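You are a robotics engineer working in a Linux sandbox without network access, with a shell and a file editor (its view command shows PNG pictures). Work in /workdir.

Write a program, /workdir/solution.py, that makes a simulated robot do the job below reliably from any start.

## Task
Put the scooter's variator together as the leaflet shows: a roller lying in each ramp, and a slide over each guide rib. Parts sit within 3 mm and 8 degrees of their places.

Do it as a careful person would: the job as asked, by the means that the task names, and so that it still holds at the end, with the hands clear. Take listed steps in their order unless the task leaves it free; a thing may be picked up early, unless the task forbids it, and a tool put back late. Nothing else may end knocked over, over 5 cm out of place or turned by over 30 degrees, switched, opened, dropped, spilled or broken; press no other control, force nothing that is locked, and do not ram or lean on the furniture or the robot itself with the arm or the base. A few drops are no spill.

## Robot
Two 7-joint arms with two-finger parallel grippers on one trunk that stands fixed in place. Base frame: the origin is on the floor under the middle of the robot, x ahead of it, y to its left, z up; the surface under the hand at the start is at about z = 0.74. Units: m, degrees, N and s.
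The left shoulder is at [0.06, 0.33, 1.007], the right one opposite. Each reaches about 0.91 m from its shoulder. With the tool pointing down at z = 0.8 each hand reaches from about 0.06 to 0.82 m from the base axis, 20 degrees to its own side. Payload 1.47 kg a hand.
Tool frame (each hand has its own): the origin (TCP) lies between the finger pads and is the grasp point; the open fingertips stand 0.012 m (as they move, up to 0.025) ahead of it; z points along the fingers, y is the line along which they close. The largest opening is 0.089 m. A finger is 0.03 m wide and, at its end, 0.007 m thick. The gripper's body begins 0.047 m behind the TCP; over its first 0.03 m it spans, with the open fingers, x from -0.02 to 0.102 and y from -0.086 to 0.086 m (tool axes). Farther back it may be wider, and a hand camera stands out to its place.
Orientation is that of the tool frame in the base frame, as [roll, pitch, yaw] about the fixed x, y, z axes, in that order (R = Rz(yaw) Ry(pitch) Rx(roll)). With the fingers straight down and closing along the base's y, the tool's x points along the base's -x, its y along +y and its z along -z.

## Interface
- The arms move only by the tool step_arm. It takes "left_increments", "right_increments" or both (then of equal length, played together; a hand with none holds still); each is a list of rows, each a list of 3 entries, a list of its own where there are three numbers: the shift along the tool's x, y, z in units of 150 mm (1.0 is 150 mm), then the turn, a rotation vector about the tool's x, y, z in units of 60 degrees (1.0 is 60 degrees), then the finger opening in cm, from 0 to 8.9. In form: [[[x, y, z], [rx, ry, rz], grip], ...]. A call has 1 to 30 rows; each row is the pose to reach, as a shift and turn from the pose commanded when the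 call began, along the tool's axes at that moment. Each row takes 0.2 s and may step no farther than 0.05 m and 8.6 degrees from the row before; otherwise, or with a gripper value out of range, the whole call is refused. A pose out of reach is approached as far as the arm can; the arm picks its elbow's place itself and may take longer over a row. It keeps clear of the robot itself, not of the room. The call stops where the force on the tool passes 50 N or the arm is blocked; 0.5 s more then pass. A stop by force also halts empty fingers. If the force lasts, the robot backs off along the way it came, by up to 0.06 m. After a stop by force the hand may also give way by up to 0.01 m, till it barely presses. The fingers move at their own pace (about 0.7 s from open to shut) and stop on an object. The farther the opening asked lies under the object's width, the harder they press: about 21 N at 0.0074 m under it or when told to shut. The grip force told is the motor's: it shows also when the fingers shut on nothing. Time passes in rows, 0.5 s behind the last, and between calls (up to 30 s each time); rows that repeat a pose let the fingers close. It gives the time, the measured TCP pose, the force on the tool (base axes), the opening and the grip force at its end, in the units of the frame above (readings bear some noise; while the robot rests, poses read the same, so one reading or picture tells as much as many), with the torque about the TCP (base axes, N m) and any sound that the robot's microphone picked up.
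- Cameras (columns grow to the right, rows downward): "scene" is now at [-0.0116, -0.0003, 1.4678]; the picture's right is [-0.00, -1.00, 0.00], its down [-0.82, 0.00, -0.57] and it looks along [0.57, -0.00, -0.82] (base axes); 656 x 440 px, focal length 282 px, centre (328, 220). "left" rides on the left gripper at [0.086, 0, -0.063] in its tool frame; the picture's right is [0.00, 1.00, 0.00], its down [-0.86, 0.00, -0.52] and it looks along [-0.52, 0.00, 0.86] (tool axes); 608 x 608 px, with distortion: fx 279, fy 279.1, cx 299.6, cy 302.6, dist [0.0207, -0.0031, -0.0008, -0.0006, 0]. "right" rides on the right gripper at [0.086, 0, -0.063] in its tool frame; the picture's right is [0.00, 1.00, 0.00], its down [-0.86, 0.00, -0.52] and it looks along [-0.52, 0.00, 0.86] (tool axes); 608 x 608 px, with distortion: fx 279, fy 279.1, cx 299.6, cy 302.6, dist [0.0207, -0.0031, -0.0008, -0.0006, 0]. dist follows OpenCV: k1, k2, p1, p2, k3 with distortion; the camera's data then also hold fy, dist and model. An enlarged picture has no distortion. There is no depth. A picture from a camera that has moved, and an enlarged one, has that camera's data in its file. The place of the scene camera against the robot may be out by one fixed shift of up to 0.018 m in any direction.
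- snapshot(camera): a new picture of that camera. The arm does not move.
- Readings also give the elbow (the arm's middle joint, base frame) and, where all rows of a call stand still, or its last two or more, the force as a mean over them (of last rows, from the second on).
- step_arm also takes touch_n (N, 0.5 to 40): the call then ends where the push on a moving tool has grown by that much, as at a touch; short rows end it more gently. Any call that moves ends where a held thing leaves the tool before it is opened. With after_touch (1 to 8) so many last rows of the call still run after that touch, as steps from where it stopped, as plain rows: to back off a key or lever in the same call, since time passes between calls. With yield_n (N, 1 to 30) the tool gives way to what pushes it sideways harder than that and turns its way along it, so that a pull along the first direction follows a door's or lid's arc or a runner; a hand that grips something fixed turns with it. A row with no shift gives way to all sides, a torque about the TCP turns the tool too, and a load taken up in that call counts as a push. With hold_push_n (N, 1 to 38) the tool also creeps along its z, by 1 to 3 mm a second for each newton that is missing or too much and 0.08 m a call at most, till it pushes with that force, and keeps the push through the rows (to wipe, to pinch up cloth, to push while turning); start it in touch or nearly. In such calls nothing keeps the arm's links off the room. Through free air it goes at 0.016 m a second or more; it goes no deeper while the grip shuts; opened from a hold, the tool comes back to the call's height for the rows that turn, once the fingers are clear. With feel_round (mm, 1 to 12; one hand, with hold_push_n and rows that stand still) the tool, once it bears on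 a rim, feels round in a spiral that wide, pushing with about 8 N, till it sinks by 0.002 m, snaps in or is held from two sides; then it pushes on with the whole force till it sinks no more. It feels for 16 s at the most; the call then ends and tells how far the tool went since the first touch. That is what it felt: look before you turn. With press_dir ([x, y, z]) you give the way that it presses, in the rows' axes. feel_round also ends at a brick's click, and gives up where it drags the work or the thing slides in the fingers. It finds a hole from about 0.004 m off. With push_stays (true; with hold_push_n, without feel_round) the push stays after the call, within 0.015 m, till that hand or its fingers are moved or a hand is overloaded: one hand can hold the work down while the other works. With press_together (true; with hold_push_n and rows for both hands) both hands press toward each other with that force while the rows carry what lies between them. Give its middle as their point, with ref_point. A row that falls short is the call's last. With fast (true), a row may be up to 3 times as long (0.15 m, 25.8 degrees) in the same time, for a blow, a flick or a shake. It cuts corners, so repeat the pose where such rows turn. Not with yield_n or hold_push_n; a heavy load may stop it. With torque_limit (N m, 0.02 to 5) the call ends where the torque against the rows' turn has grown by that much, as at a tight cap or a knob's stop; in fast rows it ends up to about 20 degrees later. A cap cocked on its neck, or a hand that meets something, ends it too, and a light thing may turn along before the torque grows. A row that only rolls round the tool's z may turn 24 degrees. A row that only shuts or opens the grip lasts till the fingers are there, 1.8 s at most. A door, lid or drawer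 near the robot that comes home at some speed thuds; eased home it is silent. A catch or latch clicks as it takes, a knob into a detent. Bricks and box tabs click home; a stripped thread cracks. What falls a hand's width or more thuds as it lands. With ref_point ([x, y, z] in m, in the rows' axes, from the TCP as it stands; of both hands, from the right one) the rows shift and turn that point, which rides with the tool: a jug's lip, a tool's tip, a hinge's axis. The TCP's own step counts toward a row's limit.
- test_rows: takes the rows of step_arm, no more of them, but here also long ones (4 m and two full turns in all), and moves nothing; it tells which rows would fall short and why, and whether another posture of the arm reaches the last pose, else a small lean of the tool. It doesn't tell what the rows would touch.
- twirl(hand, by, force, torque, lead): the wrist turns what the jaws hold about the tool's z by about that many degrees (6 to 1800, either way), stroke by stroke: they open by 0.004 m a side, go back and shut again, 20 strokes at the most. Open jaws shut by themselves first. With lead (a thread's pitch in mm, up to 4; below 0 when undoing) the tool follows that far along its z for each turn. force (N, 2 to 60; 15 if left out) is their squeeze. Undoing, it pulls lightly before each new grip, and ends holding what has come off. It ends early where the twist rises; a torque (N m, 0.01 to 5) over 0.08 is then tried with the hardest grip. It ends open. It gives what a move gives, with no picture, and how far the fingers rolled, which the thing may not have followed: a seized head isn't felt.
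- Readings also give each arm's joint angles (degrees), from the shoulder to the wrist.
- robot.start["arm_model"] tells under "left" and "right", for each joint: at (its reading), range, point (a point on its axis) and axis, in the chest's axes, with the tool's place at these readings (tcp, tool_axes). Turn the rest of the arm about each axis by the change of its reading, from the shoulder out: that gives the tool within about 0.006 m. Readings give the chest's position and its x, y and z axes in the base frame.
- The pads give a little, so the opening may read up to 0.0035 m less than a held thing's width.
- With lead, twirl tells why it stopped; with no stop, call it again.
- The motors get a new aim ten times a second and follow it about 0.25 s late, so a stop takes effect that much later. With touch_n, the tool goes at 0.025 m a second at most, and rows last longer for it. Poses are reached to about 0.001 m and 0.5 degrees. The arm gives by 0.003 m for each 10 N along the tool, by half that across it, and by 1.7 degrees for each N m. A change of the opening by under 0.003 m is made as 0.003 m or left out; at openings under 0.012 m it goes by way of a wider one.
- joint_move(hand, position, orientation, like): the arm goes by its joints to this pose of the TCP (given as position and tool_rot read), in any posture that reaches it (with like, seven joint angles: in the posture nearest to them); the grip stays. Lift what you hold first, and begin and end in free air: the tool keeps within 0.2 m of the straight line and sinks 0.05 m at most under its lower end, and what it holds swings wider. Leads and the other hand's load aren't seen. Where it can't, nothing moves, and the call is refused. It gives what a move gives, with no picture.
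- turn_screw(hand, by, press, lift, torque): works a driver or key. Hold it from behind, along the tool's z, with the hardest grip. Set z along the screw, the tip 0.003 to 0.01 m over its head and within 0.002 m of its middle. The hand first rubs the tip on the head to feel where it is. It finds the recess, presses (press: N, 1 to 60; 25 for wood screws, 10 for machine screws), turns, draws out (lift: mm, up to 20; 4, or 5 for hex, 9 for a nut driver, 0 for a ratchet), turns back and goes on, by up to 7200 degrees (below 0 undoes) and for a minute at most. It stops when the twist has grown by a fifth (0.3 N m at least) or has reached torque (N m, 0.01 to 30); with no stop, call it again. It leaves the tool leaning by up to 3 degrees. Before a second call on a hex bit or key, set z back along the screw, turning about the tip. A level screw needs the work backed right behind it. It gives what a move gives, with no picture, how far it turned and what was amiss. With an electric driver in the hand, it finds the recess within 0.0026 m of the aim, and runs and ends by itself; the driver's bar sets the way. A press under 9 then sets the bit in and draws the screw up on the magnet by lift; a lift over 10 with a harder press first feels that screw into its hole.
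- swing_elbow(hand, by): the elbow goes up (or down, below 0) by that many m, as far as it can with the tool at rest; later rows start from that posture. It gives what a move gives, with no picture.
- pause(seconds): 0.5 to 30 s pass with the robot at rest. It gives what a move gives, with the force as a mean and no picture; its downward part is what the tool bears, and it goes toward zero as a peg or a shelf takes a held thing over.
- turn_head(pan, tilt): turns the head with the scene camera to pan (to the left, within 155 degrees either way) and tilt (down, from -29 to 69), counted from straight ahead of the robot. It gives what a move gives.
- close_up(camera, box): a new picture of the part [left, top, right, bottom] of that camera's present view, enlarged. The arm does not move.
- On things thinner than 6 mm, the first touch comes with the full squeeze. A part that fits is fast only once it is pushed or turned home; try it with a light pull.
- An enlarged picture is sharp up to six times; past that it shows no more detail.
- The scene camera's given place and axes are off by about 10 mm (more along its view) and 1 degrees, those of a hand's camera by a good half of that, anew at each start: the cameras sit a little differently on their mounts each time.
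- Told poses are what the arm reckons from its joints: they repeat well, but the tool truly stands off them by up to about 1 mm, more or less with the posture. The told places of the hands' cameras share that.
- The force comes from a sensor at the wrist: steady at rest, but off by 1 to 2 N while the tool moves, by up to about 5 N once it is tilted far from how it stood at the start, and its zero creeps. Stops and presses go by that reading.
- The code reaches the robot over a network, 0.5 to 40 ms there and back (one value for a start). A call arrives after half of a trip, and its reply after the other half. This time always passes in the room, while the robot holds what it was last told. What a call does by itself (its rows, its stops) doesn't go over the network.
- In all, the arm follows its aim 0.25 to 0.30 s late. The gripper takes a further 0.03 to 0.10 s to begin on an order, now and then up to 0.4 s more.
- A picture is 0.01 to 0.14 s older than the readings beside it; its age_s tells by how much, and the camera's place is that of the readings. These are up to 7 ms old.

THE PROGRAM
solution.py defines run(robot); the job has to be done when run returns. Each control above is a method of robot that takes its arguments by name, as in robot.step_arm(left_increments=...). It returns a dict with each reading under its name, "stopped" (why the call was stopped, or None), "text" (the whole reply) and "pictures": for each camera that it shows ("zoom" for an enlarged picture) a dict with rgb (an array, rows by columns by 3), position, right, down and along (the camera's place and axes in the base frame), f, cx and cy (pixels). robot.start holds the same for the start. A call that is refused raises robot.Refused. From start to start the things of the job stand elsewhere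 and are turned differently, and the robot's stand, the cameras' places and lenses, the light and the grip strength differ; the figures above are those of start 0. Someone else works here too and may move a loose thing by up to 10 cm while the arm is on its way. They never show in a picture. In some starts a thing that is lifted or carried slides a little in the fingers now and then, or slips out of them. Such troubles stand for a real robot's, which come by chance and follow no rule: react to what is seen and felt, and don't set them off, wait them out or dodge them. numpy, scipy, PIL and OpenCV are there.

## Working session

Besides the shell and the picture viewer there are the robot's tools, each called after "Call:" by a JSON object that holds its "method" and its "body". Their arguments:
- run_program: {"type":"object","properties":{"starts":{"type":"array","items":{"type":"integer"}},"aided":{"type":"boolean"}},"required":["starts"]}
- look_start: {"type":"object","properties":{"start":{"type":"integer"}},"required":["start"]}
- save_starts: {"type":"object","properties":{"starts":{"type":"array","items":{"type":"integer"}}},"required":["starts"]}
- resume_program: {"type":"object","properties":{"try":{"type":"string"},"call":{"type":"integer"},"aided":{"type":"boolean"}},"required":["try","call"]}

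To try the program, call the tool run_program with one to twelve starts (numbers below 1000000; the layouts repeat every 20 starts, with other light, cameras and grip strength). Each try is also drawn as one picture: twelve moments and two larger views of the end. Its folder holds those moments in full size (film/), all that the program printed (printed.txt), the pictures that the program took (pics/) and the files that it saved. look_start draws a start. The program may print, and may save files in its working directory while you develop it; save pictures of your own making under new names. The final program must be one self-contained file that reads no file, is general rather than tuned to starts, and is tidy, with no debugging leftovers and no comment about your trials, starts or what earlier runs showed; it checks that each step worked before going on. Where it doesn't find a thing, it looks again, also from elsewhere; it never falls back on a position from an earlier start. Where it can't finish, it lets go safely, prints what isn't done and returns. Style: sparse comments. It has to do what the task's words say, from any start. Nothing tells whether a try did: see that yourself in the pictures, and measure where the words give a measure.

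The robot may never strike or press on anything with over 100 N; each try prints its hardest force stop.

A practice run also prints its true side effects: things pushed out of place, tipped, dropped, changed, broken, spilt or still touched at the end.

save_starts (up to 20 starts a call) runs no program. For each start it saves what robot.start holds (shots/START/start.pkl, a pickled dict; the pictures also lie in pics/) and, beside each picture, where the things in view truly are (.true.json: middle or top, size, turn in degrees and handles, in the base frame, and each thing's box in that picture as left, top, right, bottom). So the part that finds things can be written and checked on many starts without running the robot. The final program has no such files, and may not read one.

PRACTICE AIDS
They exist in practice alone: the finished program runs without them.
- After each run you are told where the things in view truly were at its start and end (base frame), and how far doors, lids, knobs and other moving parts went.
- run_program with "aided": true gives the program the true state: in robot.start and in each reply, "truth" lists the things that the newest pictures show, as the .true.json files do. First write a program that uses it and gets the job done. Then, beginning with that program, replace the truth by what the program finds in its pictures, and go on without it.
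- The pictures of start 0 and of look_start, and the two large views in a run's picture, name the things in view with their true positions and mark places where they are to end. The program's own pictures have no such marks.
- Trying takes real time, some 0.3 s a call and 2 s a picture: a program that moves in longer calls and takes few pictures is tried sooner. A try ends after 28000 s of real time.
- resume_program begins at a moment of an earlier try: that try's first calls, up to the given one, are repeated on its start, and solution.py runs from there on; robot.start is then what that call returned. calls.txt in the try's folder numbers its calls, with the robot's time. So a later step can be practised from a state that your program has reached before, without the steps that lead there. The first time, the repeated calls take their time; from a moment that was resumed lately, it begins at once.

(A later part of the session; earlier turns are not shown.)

Call:
{"method": "run_program", "body": {"starts": [3,4,6,12,14,15,18,19]}}

```text
start 3: the program ran to its end; ended at 540 s after 292 calls; force stops 0; side effects: none; picture: runs/013_start3/film.png
truly, at the start (base frame, m): green roller middle [0.343, 0.005, 0.749], turned 124.0 degrees; green roller middle [0.5, -0.015, 0.757], turned 131.0 degrees; green roller middle [0.414, -0.011, 0.749], turned -158.0 degrees; green roller middle [0.326, 0.15, 0.749], turned -155.0 degrees; green roller middle [0.604, 0.136, 0.747], turned -69.0 degrees; green roller middle [0.654, -0.283, 0.749], turned -123.0 degrees; steel sleeve middle [0.564, 0.012, 0.759], turned -57.0 degrees; ramp plate middle [0.465, -0.408, 0.752], turned 34.0 degrees; white slide middle [0.339, -0.067, 0.748], turned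 -6.0 degrees; white slide middle [0.331, -0.106, 0.748], turned 44.0 degrees; white slide middle [0.433, -0.063, 0.748], turned 157.0 degrees; roller board middle [0.492, 0.141, 0.746], turned -90.0 degrees; leaflet middle [0.745, 0.003, 0.873], turned -91.0 degrees; slide board middle [0.487, -0.285, 0.748], turned -90.0 degrees; yellow scrap tray middle [0.577, 0.405, 0.757], turned -90.0 degrees; perished brown damper middle [0.417, 0.455, 0.753], turned -20.0 degrees
truly, at the end (base frame, m): green roller middle [0.524, -0.063, 0.779], turned 120.0 degrees; green roller middle [0.524, -0.107, 0.779], turned 60.0 degrees; green roller middle [0.55, -0.063, 0.779], turned -121.0 degrees; green roller middle [0.512, -0.085, 0.779], turned -180.0 degrees; green roller middle [0.563, -0.085, 0.779], turned 179.0 degrees; green roller middle [0.55, -0.107, 0.779], turned -60.0 degrees; steel sleeve middle [0.537, -0.085, 0.769], turned -73.0 degrees; ramp plate middle [0.537, -0.085, 0.795], turned 30.0 degrees; white slide middle [0.537, -0.124, 0.794], turned -90.0 degrees; white slide middle [0.502, -0.064, 0.794], turned 150.0 degrees; white slide middle [0.572, -0.065, 0.794], turned 30.0 degrees; dust cover middle [0.537, 0.655, 0.867], turned -90.0 degrees; yellow lead middle [0.419, -0.608, 0.742]; sprocket carrier middle [0.537, 0.655, 0.836], turned -90.0 degrees; orange lead middle [0.419, -0.492, 0.742]; perished brown damper middle [0.417, 0.455, 0.753], turned -20.0 degrees
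calls 292 cpu 88 seated 11 {}

start 4: the program ran to its end; ended at 1215 s after 723 calls; force stops 0; side effects: none; picture: runs/013_start4/film.png
truly, at the start (base frame, m): green roller middle [0.73, 0.162, 0.749], turned -38.0 degrees; green roller middle [0.512, -0.008, 0.749], turned -177.0 degrees; green roller middle [0.75, 0.272, 0.749], turned 45.0 degrees; green roller middle [0.524, 0.108, 0.749], turned -119.0 degrees; green roller middle [0.674, 0.009, 0.757], turned 64.0 degrees; green roller middle [0.756, 0.345, 0.749], turned 7.0 degrees; steel sleeve middle [0.545, -0.272, 0.759], turned 83.0 degrees; ramp plate middle [0.724, -0.153, 0.756], turned -179.0 degrees; white slide middle [0.672, 0.119, 0.756], turned 40.0 degrees; white slide middle [0.42, -0.164, 0.748], turned -108.0 degrees; white slide middle [0.617, -0.248, 0.748], turned 141.0 degrees; roller board middle [0.587, 0.265, 0.746], turned -90.0 degrees; slide board middle [0.587, -0.135, 0.748], turned -90.0 degrees; orange lead middle [0.519, -0.342, 0.742]
truly, at the end (base frame, m): green roller middle [0.624, 0.043, 0.779], turned -120.0 degrees; green roller middle [0.65, 0.043, 0.779], turned 120.0 degrees; green roller middle [0.594, 0.425, 0.749], turned -37.0 degrees; green roller middle [0.612, 0.066, 0.779], turned -179.0 degrees; green roller middle [0.65, 0.087, 0.779], turned 60.0 degrees; green roller middle [0.624, 0.087, 0.779], turned -60.0 degrees; steel sleeve middle [0.637, 0.065, 0.769], turned 107.0 degrees; ramp plate middle [0.724, -0.153, 0.756], turned -179.0 degrees; white slide middle [0.672, 0.119, 0.756], turned 40.0 degrees; white slide middle [0.42, -0.164, 0.748], turned -108.0 degrees; white slide middle [0.617, -0.248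, 0.748], turned 141.0 degrees; perished brown damper middle [0.517, 0.605, 0.753], turned -20.0 degrees; yellow lead middle [0.519, -0.458, 0.742]; orange lead middle [0.519, -0.342, 0.742]
Not done, as too many attempts have failed. Not in place: 1 x roller, 1 x ramp plate, 3 x slide.
calls 723 cpu 167 seated 6 {'a roller is no longer where it was.': 1}

start 6: the program ran to its end; ended at 1294 s after 677 calls; force stops 0; side effects: none; picture: runs/013_start6/film.png
truly, at the start (base frame, m): green roller middle [0.762, 0.294, 0.749], turned 74.0 degrees; green roller middle [0.498, 0.254, 0.758], turned 100.0 degrees; green roller middle [0.487, 0.036, 0.749], turned 11.0 degrees; green roller middle [0.506, -0.025, 0.749], turned -102.0 degrees; green roller middle [0.698, 0.303, 0.749], turned 139.0 degrees; green roller middle [0.604, 0.007, 0.757], turned -76.0 degrees; steel sleeve middle [0.459, -0.19, 0.752], turned -87.0 degrees; ramp plate middle [0.694, -0.013, 0.759], turned -17.0 degrees; white slide middle [0.56, -0.3, 0.748], turned -95.0 degrees; white slide middle [0.57, 0.059, 0.756], turned 120.0 degrees; white slide middle [0.529, 0.02, 0.748], turned -145.0 degrees; roller board middle [0.554, 0.279, 0.746], turned -78.0 degrees; orange lead middle [0.519, -0.342, 0.742]; slide board middle [0.607, -0.147, 0.748], turned -86.0 degrees; orange plug middle [0.629, -0.318, 0.746], turned -90.0 degrees; orange plug middle [0.629, -0.366, 0.746], turned -90.0 degrees
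truly, at the end (base frame, m): green roller middle [0.703, 0.408, 0.749], turned 90.0 degrees; green roller middle [0.625, 0.087, 0.779], turned 119.0 degrees; green roller middle [0.611, 0.065, 0.779], turned 0.0 degrees; green roller middle [0.624, 0.043, 0.779], turned -118.0 degrees; green roller middle [0.65, 0.087, 0.779], turned 61.0 degrees; green roller middle [0.604, 0.007, 0.757], turned -76.0 degrees; steel sleeve middle [0.637, 0.065, 0.769], turned 61.0 degrees; ramp plate middle [0.694, -0.013, 0.759], turned -17.0 degrees; white slide middle [0.56, -0.3, 0.748], turned -95.0 degrees; white slide middle [0.57, 0.059, 0.756], turned 120.0 degrees; white slide middle [0.529, 0.02, 0.748], turned -145.0 degrees; perished brown damper middle [0.517, 0.605, 0.753], turned -20.0 degrees; yellow lead middle [0.519, -0.458, 0.742]
Not done, as too many attempts have failed. Not in place: 2 x roller, 1 x ramp plate, 3 x slide.
calls 677 cpu 309 seated 5 {'the left arm was stopped: the hand fell sho': 1, 'found no way to take a roller.': 1}

start 12: the program ran to its end; ended at 560 s after 290 calls; force stops 0; side effects: none; picture: runs/013_start12/film.png
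truly, at the start (base frame, m): green roller middle [0.353, 0.004, 0.749], turned -162.0 degrees; green roller middle [0.636, 0.249, 0.749], turned 92.0 degrees; green roller middle [0.386, 0.118, 0.747], turned -24.0 degrees; green roller middle [0.294, 0.177, 0.749], turned -99.0 degrees; green roller middle [0.269, 0.114, 0.749], turned 21.0 degrees; green roller middle [0.355, -0.04, 0.749], turned 25.0 degrees; steel sleeve middle [0.512, -0.065, 0.767], turned 34.0 degrees; ramp plate middle [0.417, -0.329, 0.749], turned -132.0 degrees; white slide middle [0.374, 0.209, 0.757], turned -141.0 degrees; white slide middle [0.334, 0.085, 0.748], turned 102.0 degrees; white slide middle [0.301, -0.034, 0.748], turned 104.0 degrees; roller board middle [0.454, 0.211, 0.746], turned -89.0 degrees; slide board middle [0.449, -0.199, 0.748], turned -85.0 degrees; leaflet middle [0.712, -0.083, 0.873], turned -88.0 degrees; yellow scrap tray middle [0.527, 0.505, 0.757], turned -90.0 degrees; perished brown damper middle [0.367, 0.555, 0.753], turned -20.0 degrees
truly, at the end (base frame, m): green roller middle [0.474, -0.007, 0.779], turned -122.0 degrees; green roller middle [0.513, 0.015, 0.779], turned 180.0 degrees; green roller middle [0.5, -0.008, 0.779], turned -60.0 degrees; green roller middle [0.5, 0.037, 0.779], turned -120.0 degrees; green roller middle [0.474, 0.037, 0.779], turned -60.0 degrees; green roller middle [0.461, 0.015, 0.779], turned 0.0 degrees; steel sleeve middle [0.487, 0.015, 0.769], turned 41.0 degrees; ramp plate middle [0.487, 0.015, 0.795], turned -90.0 degrees; white slide middle [0.487, -0.025, 0.794], turned -90.0 degrees; white slide middle [0.522, 0.035, 0.794], turned 30.0 degrees; white slide middle [0.452, 0.035, 0.794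], turned 150.0 degrees; perished brown damper middle [0.367, 0.555, 0.753], turned -20.0 degrees; yellow lead middle [0.369, -0.508, 0.742]; dust cover middle [0.487, 0.755, 0.867], turned -90.0 degrees; sprocket carrier middle [0.487, 0.755, 0.836], turned -90.0 degrees; yellow plug middle [0.479, -0.532, 0.746], turned -90.0 degrees
calls 290 cpu 94 seated 11 {'a roller is no longer where it was.': 1}

start 14: the program ran to its end; ended at 660 s after 316 calls; force stops 0; side effects: none; picture: runs/013_start14/film.png
truly, at the start (base frame, m): green roller middle [0.604, 0.15, 0.757], turned 17.0 degrees; green roller middle [0.337, 0.332, 0.749], turned -163.0 degrees; green roller middle [0.368, 0.421, 0.749], turned 100.0 degrees; green roller middle [0.386, 0.057, 0.749], turned 18.0 degrees; green roller middle [0.609, 0.091, 0.757], turned -128.0 degrees; green roller middle [0.584, 0.376, 0.758], turned -151.0 degrees; steel sleeve middle [0.316, -0.09, 0.752], turned 92.0 degrees; ramp plate middle [0.592, -0.004, 0.758], turned -59.0 degrees; white slide middle [0.404, 0.099, 0.748], turned -179.0 degrees; white slide middle [0.492, -0.195, 0.748], turned -69.0 degrees; white slide middle [0.646, -0.093, 0.748], turned -130.0 degrees; slide board middle [0.471, -0.082, 0.748], turned -88.0 degrees; roller board middle [0.516, 0.316, 0.746], turned -92.0 degrees; orange plug middle [0.529, -0.268, 0.746], turned -90.0 degrees; orange lead middle [0.419, -0.292, 0.742]; orange plug middle [0.529, -0.316, 0.746], turned -90.0 degrees
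truly, at the end (base frame, m): green roller middle [0.55, 0.093, 0.779], turned 119.0 degrees; green roller middle [0.511, 0.115, 0.779], turned -180.0 degrees; green roller middle [0.524, 0.137, 0.779], turned 120.0 degrees; green roller middle [0.524, 0.093, 0.779], turned 62.0 degrees; green roller middle [0.562, 0.115, 0.779], turned 0.0 degrees; green roller middle [0.55, 0.137, 0.779], turned -120.0 degrees; steel sleeve middle [0.537, 0.115, 0.769], turned 131.0 degrees; ramp plate middle [0.537, 0.115, 0.795], turned -90.0 degrees; white slide middle [0.503, 0.135, 0.794], turned 150.0 degrees; white slide middle [0.537, 0.075, 0.794], turned -90.0 degrees; white slide middle [0.572, 0.135, 0.794], turned 30.0 degrees; perished brown damper middle [0.417, 0.655, 0.753], turned -20.0 degrees; yellow lead middle [0.419, -0.408, 0.742]; white plug middle [0.529, -0.5, 0.746], turned -90.0 degrees; yellow plug middle [0.529, -0.432, 0.746], turned -90.0 degrees; yellow scrap tray middle [0.577, 0.605, 0.757], turned -90.0 degrees
calls 316 cpu 141 seated 11 {'a sleeve is no longer where it was.': 1, 'found no way to get there.': 1}

start 15: the program ran to its end; ended at 224 s after 106 calls; force stops 0; side effects: none; picture: runs/013_start15/film.png
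truly, at the start (base frame, m): green roller middle [0.557, 0.159, 0.749], turned 86.0 degrees; green roller middle [0.419, 0.097, 0.758], turned -108.0 degrees; green roller middle [0.486, -0.143, 0.749], turned -122.0 degrees; green roller middle [0.411, 0.078, 0.747], turned -168.0 degrees; green roller middle [0.291, 0.161, 0.749], turned 86.0 degrees; green roller middle [0.298, 0.018, 0.749], turned 49.0 degrees; steel sleeve middle [0.358, -0.102, 0.759], turned 20.0 degrees; ramp plate middle [0.424, -0.336, 0.753], turned -65.0 degrees; white slide middle [0.576, -0.003, 0.746], turned -76.0 degrees; white slide middle [0.356, -0.051, 0.748], turned -112.0 degrees; white slide middle [0.272, -0.168, 0.748], turned 176.0 degrees; roller board middle [0.437, 0.165, 0.746], turned -90.0 degrees; slide board middle [0.437, -0.235, 0.748], turned -90.0 degrees
truly, at the end (base frame, m): green roller middle [0.557, 0.159, 0.749], turned 86.0 degrees; green roller middle [0.419, 0.097, 0.758], turned -108.0 degrees; green roller middle [0.5, -0.057, 0.779], turned 121.0 degrees; green roller middle [0.621, -0.302, 0.749], turned -150.0 degrees; green roller middle [0.291, 0.161, 0.749], turned 86.0 degrees; green roller middle [0.461, -0.035, 0.779], turned 1.0 degrees; steel sleeve middle [0.487, -0.035, 0.769], turned 22.0 degrees; ramp plate middle [0.424, -0.336, 0.753], turned -65.0 degrees; white slide middle [0.576, -0.003, 0.746], turned -76.0 degrees; white slide middle [0.356, -0.051, 0.748], turned -112.0 degrees; white slide middle [0.272, -0.168, 0.748], turned 176.0 degrees; orange plug middle [0.479, -0.418, 0.746], turned -90.0 degrees; slide board middle [0.437, -0.235, 0.748], turned -90.0 degrees; orange plug middle [0.479, -0.466, 0.746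], turned -90.0 degrees; yellow plug middle [0.479, -0.534, 0.746], turned -90.0 degrees; leaflet middle [0.709, -0.007, 0.873], turned -85.0 degrees
Not done, as found no way to get there. Not in place: 4 x roller, 1 x ramp plate, 3 x slide.
The hand is not clear, as found no way to get there.
calls 106 cpu 65 seated 3 {'found no way to get there.': 10}

start 18: the program ran to its end; ended at 1208 s after 708 calls; force stops 0; side effects: none; picture: runs/013_start18/film.png
truly, at the start (base frame, m): green roller middle [0.704, 0.096, 0.749], turned -18.0 degrees; green roller middle [0.536, -0.09, 0.749], turned 171.0 degrees; green roller middle [0.502, 0.164, 0.758], turned 19.0 degrees; green roller middle [0.581, 0.308, 0.747], turned -37.0 degrees; green roller middle [0.419, 0.137, 0.749], turned 76.0 degrees; green roller middle [0.824, 0.193, 0.749], turned -120.0 degrees; steel sleeve middle [0.62, -0.15, 0.756], turned 156.0 degrees; ramp plate middle [0.623, -0.316, 0.758], turned -15.0 degrees; white slide middle [0.666, 0.049, 0.756], turned 39.0 degrees; white slide middle [0.472, -0.058, 0.748], turned -60.0 degrees; white slide middle [0.448, -0.361, 0.748], turned 148.0 degrees; slide board middle [0.581, -0.247, 0.748], turned -90.0 degrees; roller board middle [0.574, 0.204, 0.746], turned -111.0 degrees; orange lead middle [0.519, -0.442, 0.742]
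truly, at the end (base frame, m): green roller middle [0.704, 0.096, 0.749], turned -18.0 degrees; green roller middle [0.624, -0.057, 0.779], turned 60.0 degrees; green roller middle [0.611, -0.035, 0.779], turned 1.0 degrees; green roller middle [0.65, -0.013, 0.779], turned -121.0 degrees; green roller middle [0.625, -0.013, 0.779], turned 120.0 degrees; green roller middle [0.703, 0.307, 0.749], turned -45.0 degrees; steel sleeve middle [0.637, -0.035, 0.769], turned -157.0 degrees; ramp plate middle [0.623, -0.316, 0.758], turned -15.0 degrees; white slide middle [0.666, 0.049, 0.756], turned 39.0 degrees; white slide middle [0.472, -0.058, 0.748], turned -60.0 degrees; white slide middle [0.448, -0.361, 0.748], turned 148.0 degrees; perished brown damper middle [0.517, 0.505, 0.753], turned -20.0 degrees; yellow lead middle [0.519, -0.558, 0.742]; orange lead middle [0.519, -0.442, 0.742]; dust cover middle [0.637, 0.705, 0.867], turned -90.0 degrees; sprocket carrier middle [0.637, 0.705, 0.836], turned -90.0 degrees
Not done, as too many attempts have failed. Not in place: 2 x roller, 1 x ramp plate, 3 x slide.
calls 708 cpu 168 seated 5 {}

start 19: the program ran to its end; ended at 492 s after 265 calls; force stops 0; side effects: none; picture: runs/013_start19/film.png
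truly, at the start (base frame, m): green roller middle [0.49, 0.257, 0.749], turned -180.0 degrees; green roller middle [0.484, 0.173, 0.758], turned -26.0 degrees; green roller middle [0.447, 0.315, 0.749], turned -52.0 degrees; green roller middle [0.312, 0.039, 0.749], turned -121.0 degrees; green roller middle [0.379, 0.272, 0.749], turned -43.0 degrees; green roller middle [0.28, -0.116, 0.749], turned -112.0 degrees; steel sleeve middle [0.399, -0.354, 0.759], turned -66.0 degrees; ramp plate middle [0.366, -0.05, 0.747], turned 67.0 degrees; white slide middle [0.394, -0.126, 0.746], turned -176.0 degrees; white slide middle [0.572, -0.016, 0.748], turned -140.0 degrees; white slide middle [0.396, -0.247, 0.757], turned 171.0 degrees; roller board middle [0.447, 0.148, 0.746], turned -91.0 degrees; slide board middle [0.454, -0.227, 0.748], turned -86.0 degrees; yellow scrap tray middle [0.527, 0.455, 0.757], turned -90.0 degrees; perished brown damper middle [0.367, 0.505, 0.753], turned -20.0 degrees; leaflet middle [0.712, -0.021, 0.873], turned -89.0 degrees
truly, at the end (base frame, m): green roller middle [0.513, -0.035, 0.779], turned -180.0 degrees; green roller middle [0.5, -0.057, 0.779], turned -60.0 degrees; green roller middle [0.5, -0.012, 0.779], turned -120.0 degrees; green roller middle [0.462, -0.035, 0.779], turned -180.0 degrees; green roller middle [0.474, -0.012, 0.779], turned -60.0 degrees; green roller middle [0.474, -0.057, 0.779], turned -118.0 degrees; ramp plate middle [0.487, -0.035, 0.795], turned 30.0 degrees; white slide middle [0.452, -0.015, 0.794], turned 150.0 degrees; white slide middle [0.522, -0.015, 0.794], turned 29.0 degrees; white slide middle [0.487, -0.075, 0.794], turned -90.0 degrees; dust cover middle [0.487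, 0.705, 0.867], turned -90.0 degrees; perished brown damper middle [0.367, 0.505, 0.753], turned -20.0 degrees; yellow lead middle [0.369, -0.558, 0.742]; sprocket carrier middle [0.487, 0.705, 0.836], turned -90.0 degrees; orange lead middle [0.369, -0.442, 0.742]; yellow plug middle [0.479, -0.582, 0.746], turned -90.0 degrees
calls 265 cpu 72 seated 11 {}
```

```bash
cd /workdir; python3 odd.py 013
```

```text
== 013_start12
[64 c40] inspect s0.65 c0.6 d [-0. -0. 0.1] [0. 0. 0.]
[64 c40] inspect s0.65 c0.6 d [ 0. -0. 0.2] [0. 0. 0.]
[80 c42] inspect s0.65 c0.9 d [-0.6 -0.2 -0.2] [0. 0. 0.]
[110 c55] plan take a roller cost24.8 8.1s left [390. 106.7 769.4] yaw-252 tilt-15 roll0 w18 open30.0 clr2.4
[127 c56] examine Roller [638.4 337.1 748.2] up[-0.0, 1.0, -0.01] yaw90 s0.91 c1.0 d [-4.7 -1.6 -1.8]
[170 c64] pick s0.00 c0.0 d [0. 0. 0.] [-69.2 -69.4 -69.4]
[170 c64] TROUBLE a roller is no longer where it was
[209 c82] pick s0.51 c1.0 d [ 0.2 0.9 -0.1] [-0. -0. -1.2]
[255 c87] feel left14.9 err[ 1.4 1.1 14.8] F[-0.2, 0.1, 0.2] put a slide
== 013_start14
[42 c34] pick s0.50 c1.0 d [-0.9 -1.5 0. ] [-0. 0. -0.6]
[42 c34] TROUBLE a sleeve is no longer where it was
[56 c49] confirm s0.44 c1.0 d [-0. -0. -0.] [ 0. -0.3 0. ]
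[56 c53] scan_housing seated 0
[58 c54] confirm s0.56 c0.0 d [ 0. 0. -0.] [-0. -0.1 -0. ]
[58 c58] scan_housing seated 0
[83 c88] NO PLAN get there 0.6s
[83 c88] TROUBLE found no way to get there
[92 c91] NO PLAN get there 1.0s
[92 c91] TROUBLE found no way to get there
[114 c105] confirm s0.51 c0.0 d [-0. -0.1 -0. ] [0. 0.1 0.5]
[114 c105] confirm s0.50 c0.0 d [-0.2 -0.2 -0. ] [-0.2 0.4 -1.5]
[114 c106] confirm s0.46 c0.0 d [ 0. -0.3 -0. ] [-0. 0. -0.3]
[114 c106] confirm s0.47 c0.0 d [ 0. -0. 0.] [0.1 0.2 0.2]
[114 c106] confirm s0.40 c0.0 d [-0.2 -0. -0. ] [-0.1 0.3 -1.3]
[114 c106] confirm s0.59 c0.0 d [-0. -0.3 -0. ] [ 0.2 -0. -0.2]
[114 c106] scan_housing seated 1
[116 c107] confirm s0.22 c0.0 d [-0. 0. 0.1] [-0.1 -0.2 -0.6]
[116 c107] confirm s0.08 c0.0 d [ 0. 0. -0.] [-0. 0. -0.1]
[116 c107] confirm s0.07 c0.0 d [-0. -0. -0.] [ 0.1 -0. -0.5]
[116 c107] confirm s0.18 c0.0 d [0. 0.1 0. ] [-0. -0. 2.]
[116 c107] confirm s0.23 c0.0 d [ 0. -0. -0.1] [-0.1 0.1 0.2]
[116 c107] confirm s0.26 c0.0 d [ 0.1 -0. -0.1] [0.5 0. 0.1]
[116 c107] scan_housing seated 1
[200 c122] inspect s0.83 c0.7 d [-2.1 -0.7 -2.3] [ 0. -0. 0.]
== 013_start15
[90 c54] plan take a roller cost24.9 6.8s right [409.3 64.5 768.7] yaw87 tilt-15 roll0 w18 open30.0 clr2.4
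[101 c55] feel left1.8 err[1.1 0.9 1.1] F[0.0, -0.5, 0.7] put a roller
[106 c56] examine Roller [ 620.7 -302.4 748. ] up[-0.0, 1.0, 0.0] yaw30 s0.92 c1.0 d [-5.2 1.8 -2.5]
[106 c57] NO PLAN get there 0.8s
[106 c57] TROUBLE found no way to get there
[106 c57] NO PLAN get there 0.8s
[106 c57] TROUBLE found no way to get there
[106 c58] NO PLAN get there 0.8s
[106 c58] TROUBLE found no way to get there
[106 c59] NO PLAN get there 0.8s
[106 c59] TROUBLE found no way to get there
[106 c60] NO PLAN get there 0.8s
[106 c60] TROUBLE found no way to get there
[106 c60] NO PLAN get there 0.8s
[106 c60] TROUBLE found no way to get there
[106 c61] NO PLAN get there 0.8s
[106 c61] TROUBLE found no way to get there
[106 c62] NO PLAN get there 0.8s
[106 c62] TROUBLE found no way to get there
[106 c63] NO PLAN get there 0.8s
[106 c63] TROUBLE found no way to get there
[106 c64] NO PLAN get there 0.8s
[106 c64] TROUBLE found no way to get there
[106 c64] NO PLAN get there 0.8s
[106 c64] TROUBLE found no way to get there
== 013_start18
[50 c43] feel left15.8 err[ 0.1 0.4 15.8] F[-0.4, 0.3, -1.2] put a sleeve
[55 c43] feel left15.7 err[ 0.1 0.3 15.7] F[-0.5, 0.5, -1.1] put a sleeve
[125 c56] plan take a roller cost23.6 4.4s left [592.7 309.4 769.2] yaw-169 tilt-15 roll0 w18 open26.0 clr2.4
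[143 c58] examine Roller [697.3 308. 748.1] up[0.0, 1.0, -0.01] yaw90 s0.94 c1.0 d [-5.4 0.8 -1.5]
[163 c63] plan take a roller cost19.4 1.9s left [818.2 196.1 771.8] yaw-210 tilt30 roll-0 w18 open30.0 clr4.5
[170 c63] inspect s0.82 c1.0 d [-1.6 1. -4.5] [ 0.7 1.2 -0. ]
[181 c66] plan take a roller cost14.8 2.0s left [703.9 307.9 772.6] yaw-226 tilt-0 roll0 w14 open26.0 clr6.0
[197 c70] plan take a roller cost14.6 1.9s left [702.5 307.6 773. ] yaw-226 tilt-0 roll-0 w14 open26.0 clr6.0
[213 c73] plan take a roller cost14.6 2.1s left [703.1 307.9 773.1] yaw-226 tilt-0 roll-0 w14 open26.0 clr6.0
[229 c76] plan take a roller cost14.6 2.0s left [702.9 307.6 772.6] yaw-226 tilt-0 roll0 w14 open26.0 clr6.0
[245 c79] plan take a roller cost14.6 2.0s left [702.8 307. 773.2] yaw-226 tilt-0 roll-0 w14 open26.0 clr6.0
[261 c82] plan take a roller cost14.6 2.0s left [702.5 307.3 773.8] yaw-225 tilt-0 roll-0 w14 open26.0 clr6.0
[277 c85] plan take a roller cost14.6 2.0s left [702.4 307.7 772.8] yaw-226 tilt-0 roll-0 w14 open26.0 clr6.0
[293 c88] plan take a roller cost14.6 1.8s left [703. 308.3 773. ] yaw-226 tilt-0 roll0 w14 open26.0 clr6.0
[309 c91] plan take a roller cost14.6 1.9s left [702.8 308. 772.8] yaw-226 tilt-0 roll-0 w14 open26.0 clr6.0
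[325 c94] plan take a roller cost14.6 1.9s left [702.3 307.8 772.9] yaw-226 tilt-0 roll0 w14 open26.0 clr6.0
[334 c94] feel left0.3 err[ 0.2 -0.1 -0. ] F[0.3, 0.2, -1.0] put a roller
[341 c97] plan take a roller cost14.6 1.9s left [702.2 307.3 772.8] yaw-226 tilt-0 roll-0 w14 open26.0 clr6.0
[357 c100] plan take a roller cost14.6 1.9s left [702.3 307.7 773. ] yaw-226 tilt-0 roll-0 w14 open26.0 clr6.0
[373 c103] plan take a roller cost14.6 2.0s left [702.8 307.3 773.5] yaw-225 tilt-0 roll0 w14 open26.0 clr6.0
[389 c106] plan take a roller cost14.6 1.9s left [702.6 307.9 772.9] yaw-226 tilt-0 roll-0 w14 open26.0 clr6.0
[405 c109] plan take a roller cost14.6 2.1s left [702.3 308.4 772.8] yaw-226 tilt-0 roll-0 w14 open26.0 clr6.0
[421 c112] plan take a roller cost14.6 2.1s left [702.6 307.2 773.4] yaw-225 tilt-0 roll-0 w14 open26.0 clr6.0
[437 c115] plan take a roller cost14.6 1.9s left [702.9 306.8 773.6] yaw-225 tilt-0 roll-0 w14 open26.0 clr6.0
[453 c118] plan take a roller cost14.6 2.0s left [702.9 307.4 772.9] yaw-226 tilt-0 roll-0 w14 open26.0 clr6.0
== 013_start19
[57 c39] pick s0.85 c1.0 d [1.8 2.2 0.3] [-0. -0. -0.1]
[186 c59] plan take a slide cost23.9 1.0s right [ 390.3 -109.9 768.5] yaw-79 tilt-30 roll-0 w17.7 open22.7 clr1.7
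== 013_start3
[108 c56] plan take a roller cost31.0 5.3s left [607.1 135.7 771.2] yaw-174 tilt15 roll0 w18 open26.0 clr3.6
[128 c63] plan take a roller cost24.4 4.9s left [633.2 277. 769.6] yaw-173 tilt-15 roll0 w18 open30.0 clr2.4
[275 c84] feel left14.8 err[-0. 0. 14.8] F[0.2, 0.4, 0.3] put a slide
[280 c84] feel left14.9 err[ 0.1 0.9 14.8] F[0.0, 0.1, 1.2] put a slide
== 013_start4
[76 c50] plan take a roller cost26.6 6.4s left [684.3 4.1 775.1] yaw-206 tilt-0 roll-0 w18 open23.0 clr0.9
[134 c57] pick s0.00 c0.0 d [0. 0. 0.] [-84.9 -35.1 -35.1]
[134 c57] TROUBLE a roller is no longer where it was
[182 c77] plan take a roller cost16.4 1.1s left [762.7 201.6 770.7] yaw-177 tilt30 roll0 w14 open26.0 clr3.9
[214 c80] examine Roller [586.7 416.8 747.7] up[-0.0, 1.0, -0.03] yaw46 s0.89 c1.0 d [-7.9 -8.7 -0.2]
[216 c82] plan take a roller cost14.2 1.8s left [586.7 416.2 772.7] yaw45 tilt-0 roll0 w14 open26.0 clr6.0
[234 c85] plan take a roller cost14.2 1.6s left [594.4 425.3 772.8] yaw45 tilt-0 roll0 w14 open26.0 clr6.0
[248 c85] examine Roller [590.4 421.7 748. ] up[0.0, 1.0, -0.02] yaw46 s0.89 c1.0 d [-4.1 -3.8 0.1]
[250 c88] plan take a roller cost14.2 1.7s left [590.5 421.4 772.7] yaw45 tilt-0 roll0 w14 open26.0 clr6.0
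[259 c88] inspect s0.80 c1.0 d [ 1.1 1.4 -2.1] [ 0. -0. 0.]
[268 c90] plan take a roller cost14.2 1.6s left [592.6 422.7 772.7] yaw45 tilt-0 roll0 w14 open26.0 clr6.0
[286 c93] plan take a roller cost14.2 1.5s left [592. 422.5 772.6] yaw45 tilt-0 roll0 w14 open26.0 clr6.0
[304 c96] plan take a roller cost14.2 1.6s left [597.3 428.3 772.1] yaw46 tilt-0 roll0 w14 open26.0 clr6.0
[322 c99] plan take a roller cost14.2 1.5s left [594.1 425.2 772.4] yaw46 tilt-0 roll0 w14 open26.0 clr6.0
[338 c101] plan take a roller cost14.2 1.5s left [594.5 425. 772.5] yaw46 tilt-0 roll0 w14 open26.0 clr6.0
[354 c104] plan take a roller cost14.2 1.5s left [594.6 425.7 771.9] yaw46 tilt-0 roll0 w14 open26.0 clr6.0
[370 c106] plan take a roller cost14.2 1.5s left [594.4 425.9 772. ] yaw46 tilt-0 roll0 w14 open26.0 clr6.0
[379 c107] feel left1.1 err[ 0.4 -0.9 -0.5] F[0.4, -0.1, 0.5] put a roller
[386 c109] plan take a roller cost14.2 1.5s left [594.5 425.1 772.2] yaw46 tilt-0 roll0 w14 open26.0 clr6.0
[402 c112] plan take a roller cost14.2 1.7s left [594. 424.6 772.5] yaw45 tilt-0 roll-0 w14 open26.0 clr6.0
[418 c114] plan take a roller cost14.2 1.7s left [594.5 424.6 772.6] yaw45 tilt-0 roll0 w14 open26.0 clr6.0
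[434 c117] plan take a roller cost14.2 1.6s left [594.6 425.4 772.3] yaw45 tilt-0 roll0 w14 open26.0 clr6.0
[450 c120] plan take a roller cost14.2 1.5s left [594.3 425.7 772.4] yaw45 tilt-0 roll-0 w14 open26.0 clr6.0
[466 c122] plan take a roller cost14.2 1.6s left [594.5 425.5 772.4] yaw46 tilt-0 roll0 w14 open26.0 clr6.0
[482 c125] plan take a roller cost14.2 1.5s left [594.3 425.1 772.4] yaw46 tilt-0 roll0 w14 open26.0 clr6.0
== 013_start6
[36 c33] confirm s0.56 c0.2 d [ 0. 0. -0.] [-0.5 0.3 0. ]
[36 c37] scan_housing seated 0
[38 c38] confirm s0.29 c1.0 d [-0. -0. -0.] [ 0. -0. 0.]
[38 c42] note Sleeve r11.61 a-42.9 z45.13 zaxis-20.0/39.0 yaw70.1 LOOSE
[38 c42] scan_housing seated 0
[41 c45] examine Sleeve [639.9 59.2 784. ] up[-0.01, 0.37, 0.93] yaw-45 s0.48 c1.0 d [-7.5 -2.3 -0.5]
[47 c57] examine Sleeve [647.1 60.4 786. ] up[-0.03, 0.34, 0.94] yaw46 s0.43 c1.0 d [-0.3 -1.2 1.5]
[49 c66] TROUBLE the left arm was stopped: the hand fell short
[59 c82] confirm s0.53 c0.2 d [0. 0. 0.] [-0.3 0.4 0. ]
[59 c86] scan_housing seated 0
[61 c87] confirm s0.26 c1.0 d [-0. -0. -0.] [ 0.4 -0.2 0. ]
[61 c91] note Sleeve r11.08 a-43.9 z45.79 zaxis-20.7/38.0 yaw69.3 LOOSE
[61 c91] scan_housing seated 0
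[64 c93] examine Sleeve [645.9 62.6 775.9] up[0.0, 0.66, 0.75] yaw-80 s0.48 c1.0 d [-1.1 1. -9.2]
[67 c105] examine Sleeve [551.3 257.9 776.3] up[-0.07, 0.92, 0.38] yaw-170 s0.29 c0.0 d [-15.2 -18.7 6.7]
[72 c112] examine Sleeve [568.3 272.1 775.3] up[0.04, 0.88, 0.48] yaw-166 s0.23 c0.0 d [ 1.8 -4.5 5.8]
[83 c128] confirm s0.56 c0.1 d [0. 0. 0.] [-0.5 0.3 0. ]
[83 c132] scan_housing seated 0
[85 c133] confirm s0.25 c1.0 d [-0. -0. -0.] [ 0.1 -0.2 -0. ]
[85 c137] note Sleeve r13.60 a-38.4 z43.73 zaxis-20.3/40.4 yaw69.7 LOOSE
[85 c137] scan_housing seated 0
[88 c139] examine Sleeve [638.2 59.6 775.4] up[0.09, 0.4, 0.91] yaw133 s0.52 c1.0 d [-11.4 -2.7 -7.6]
[94 c150] examine Sleeve [642.4 68.6 782.7] up[-0.03, 0.44, 0.9] yaw91 s0.44 c1.0 d [-7.1 6.2 -0.3]
[103 c159] pick s0.50 c1.0 d [1. 0.3 0. ] [ 0. -0. -0.1]
[108 c159] inspect s0.61 c1.0 d [ 0.3 -0.1 -0.4] [ 0.4 -7.3 -0. ]
```

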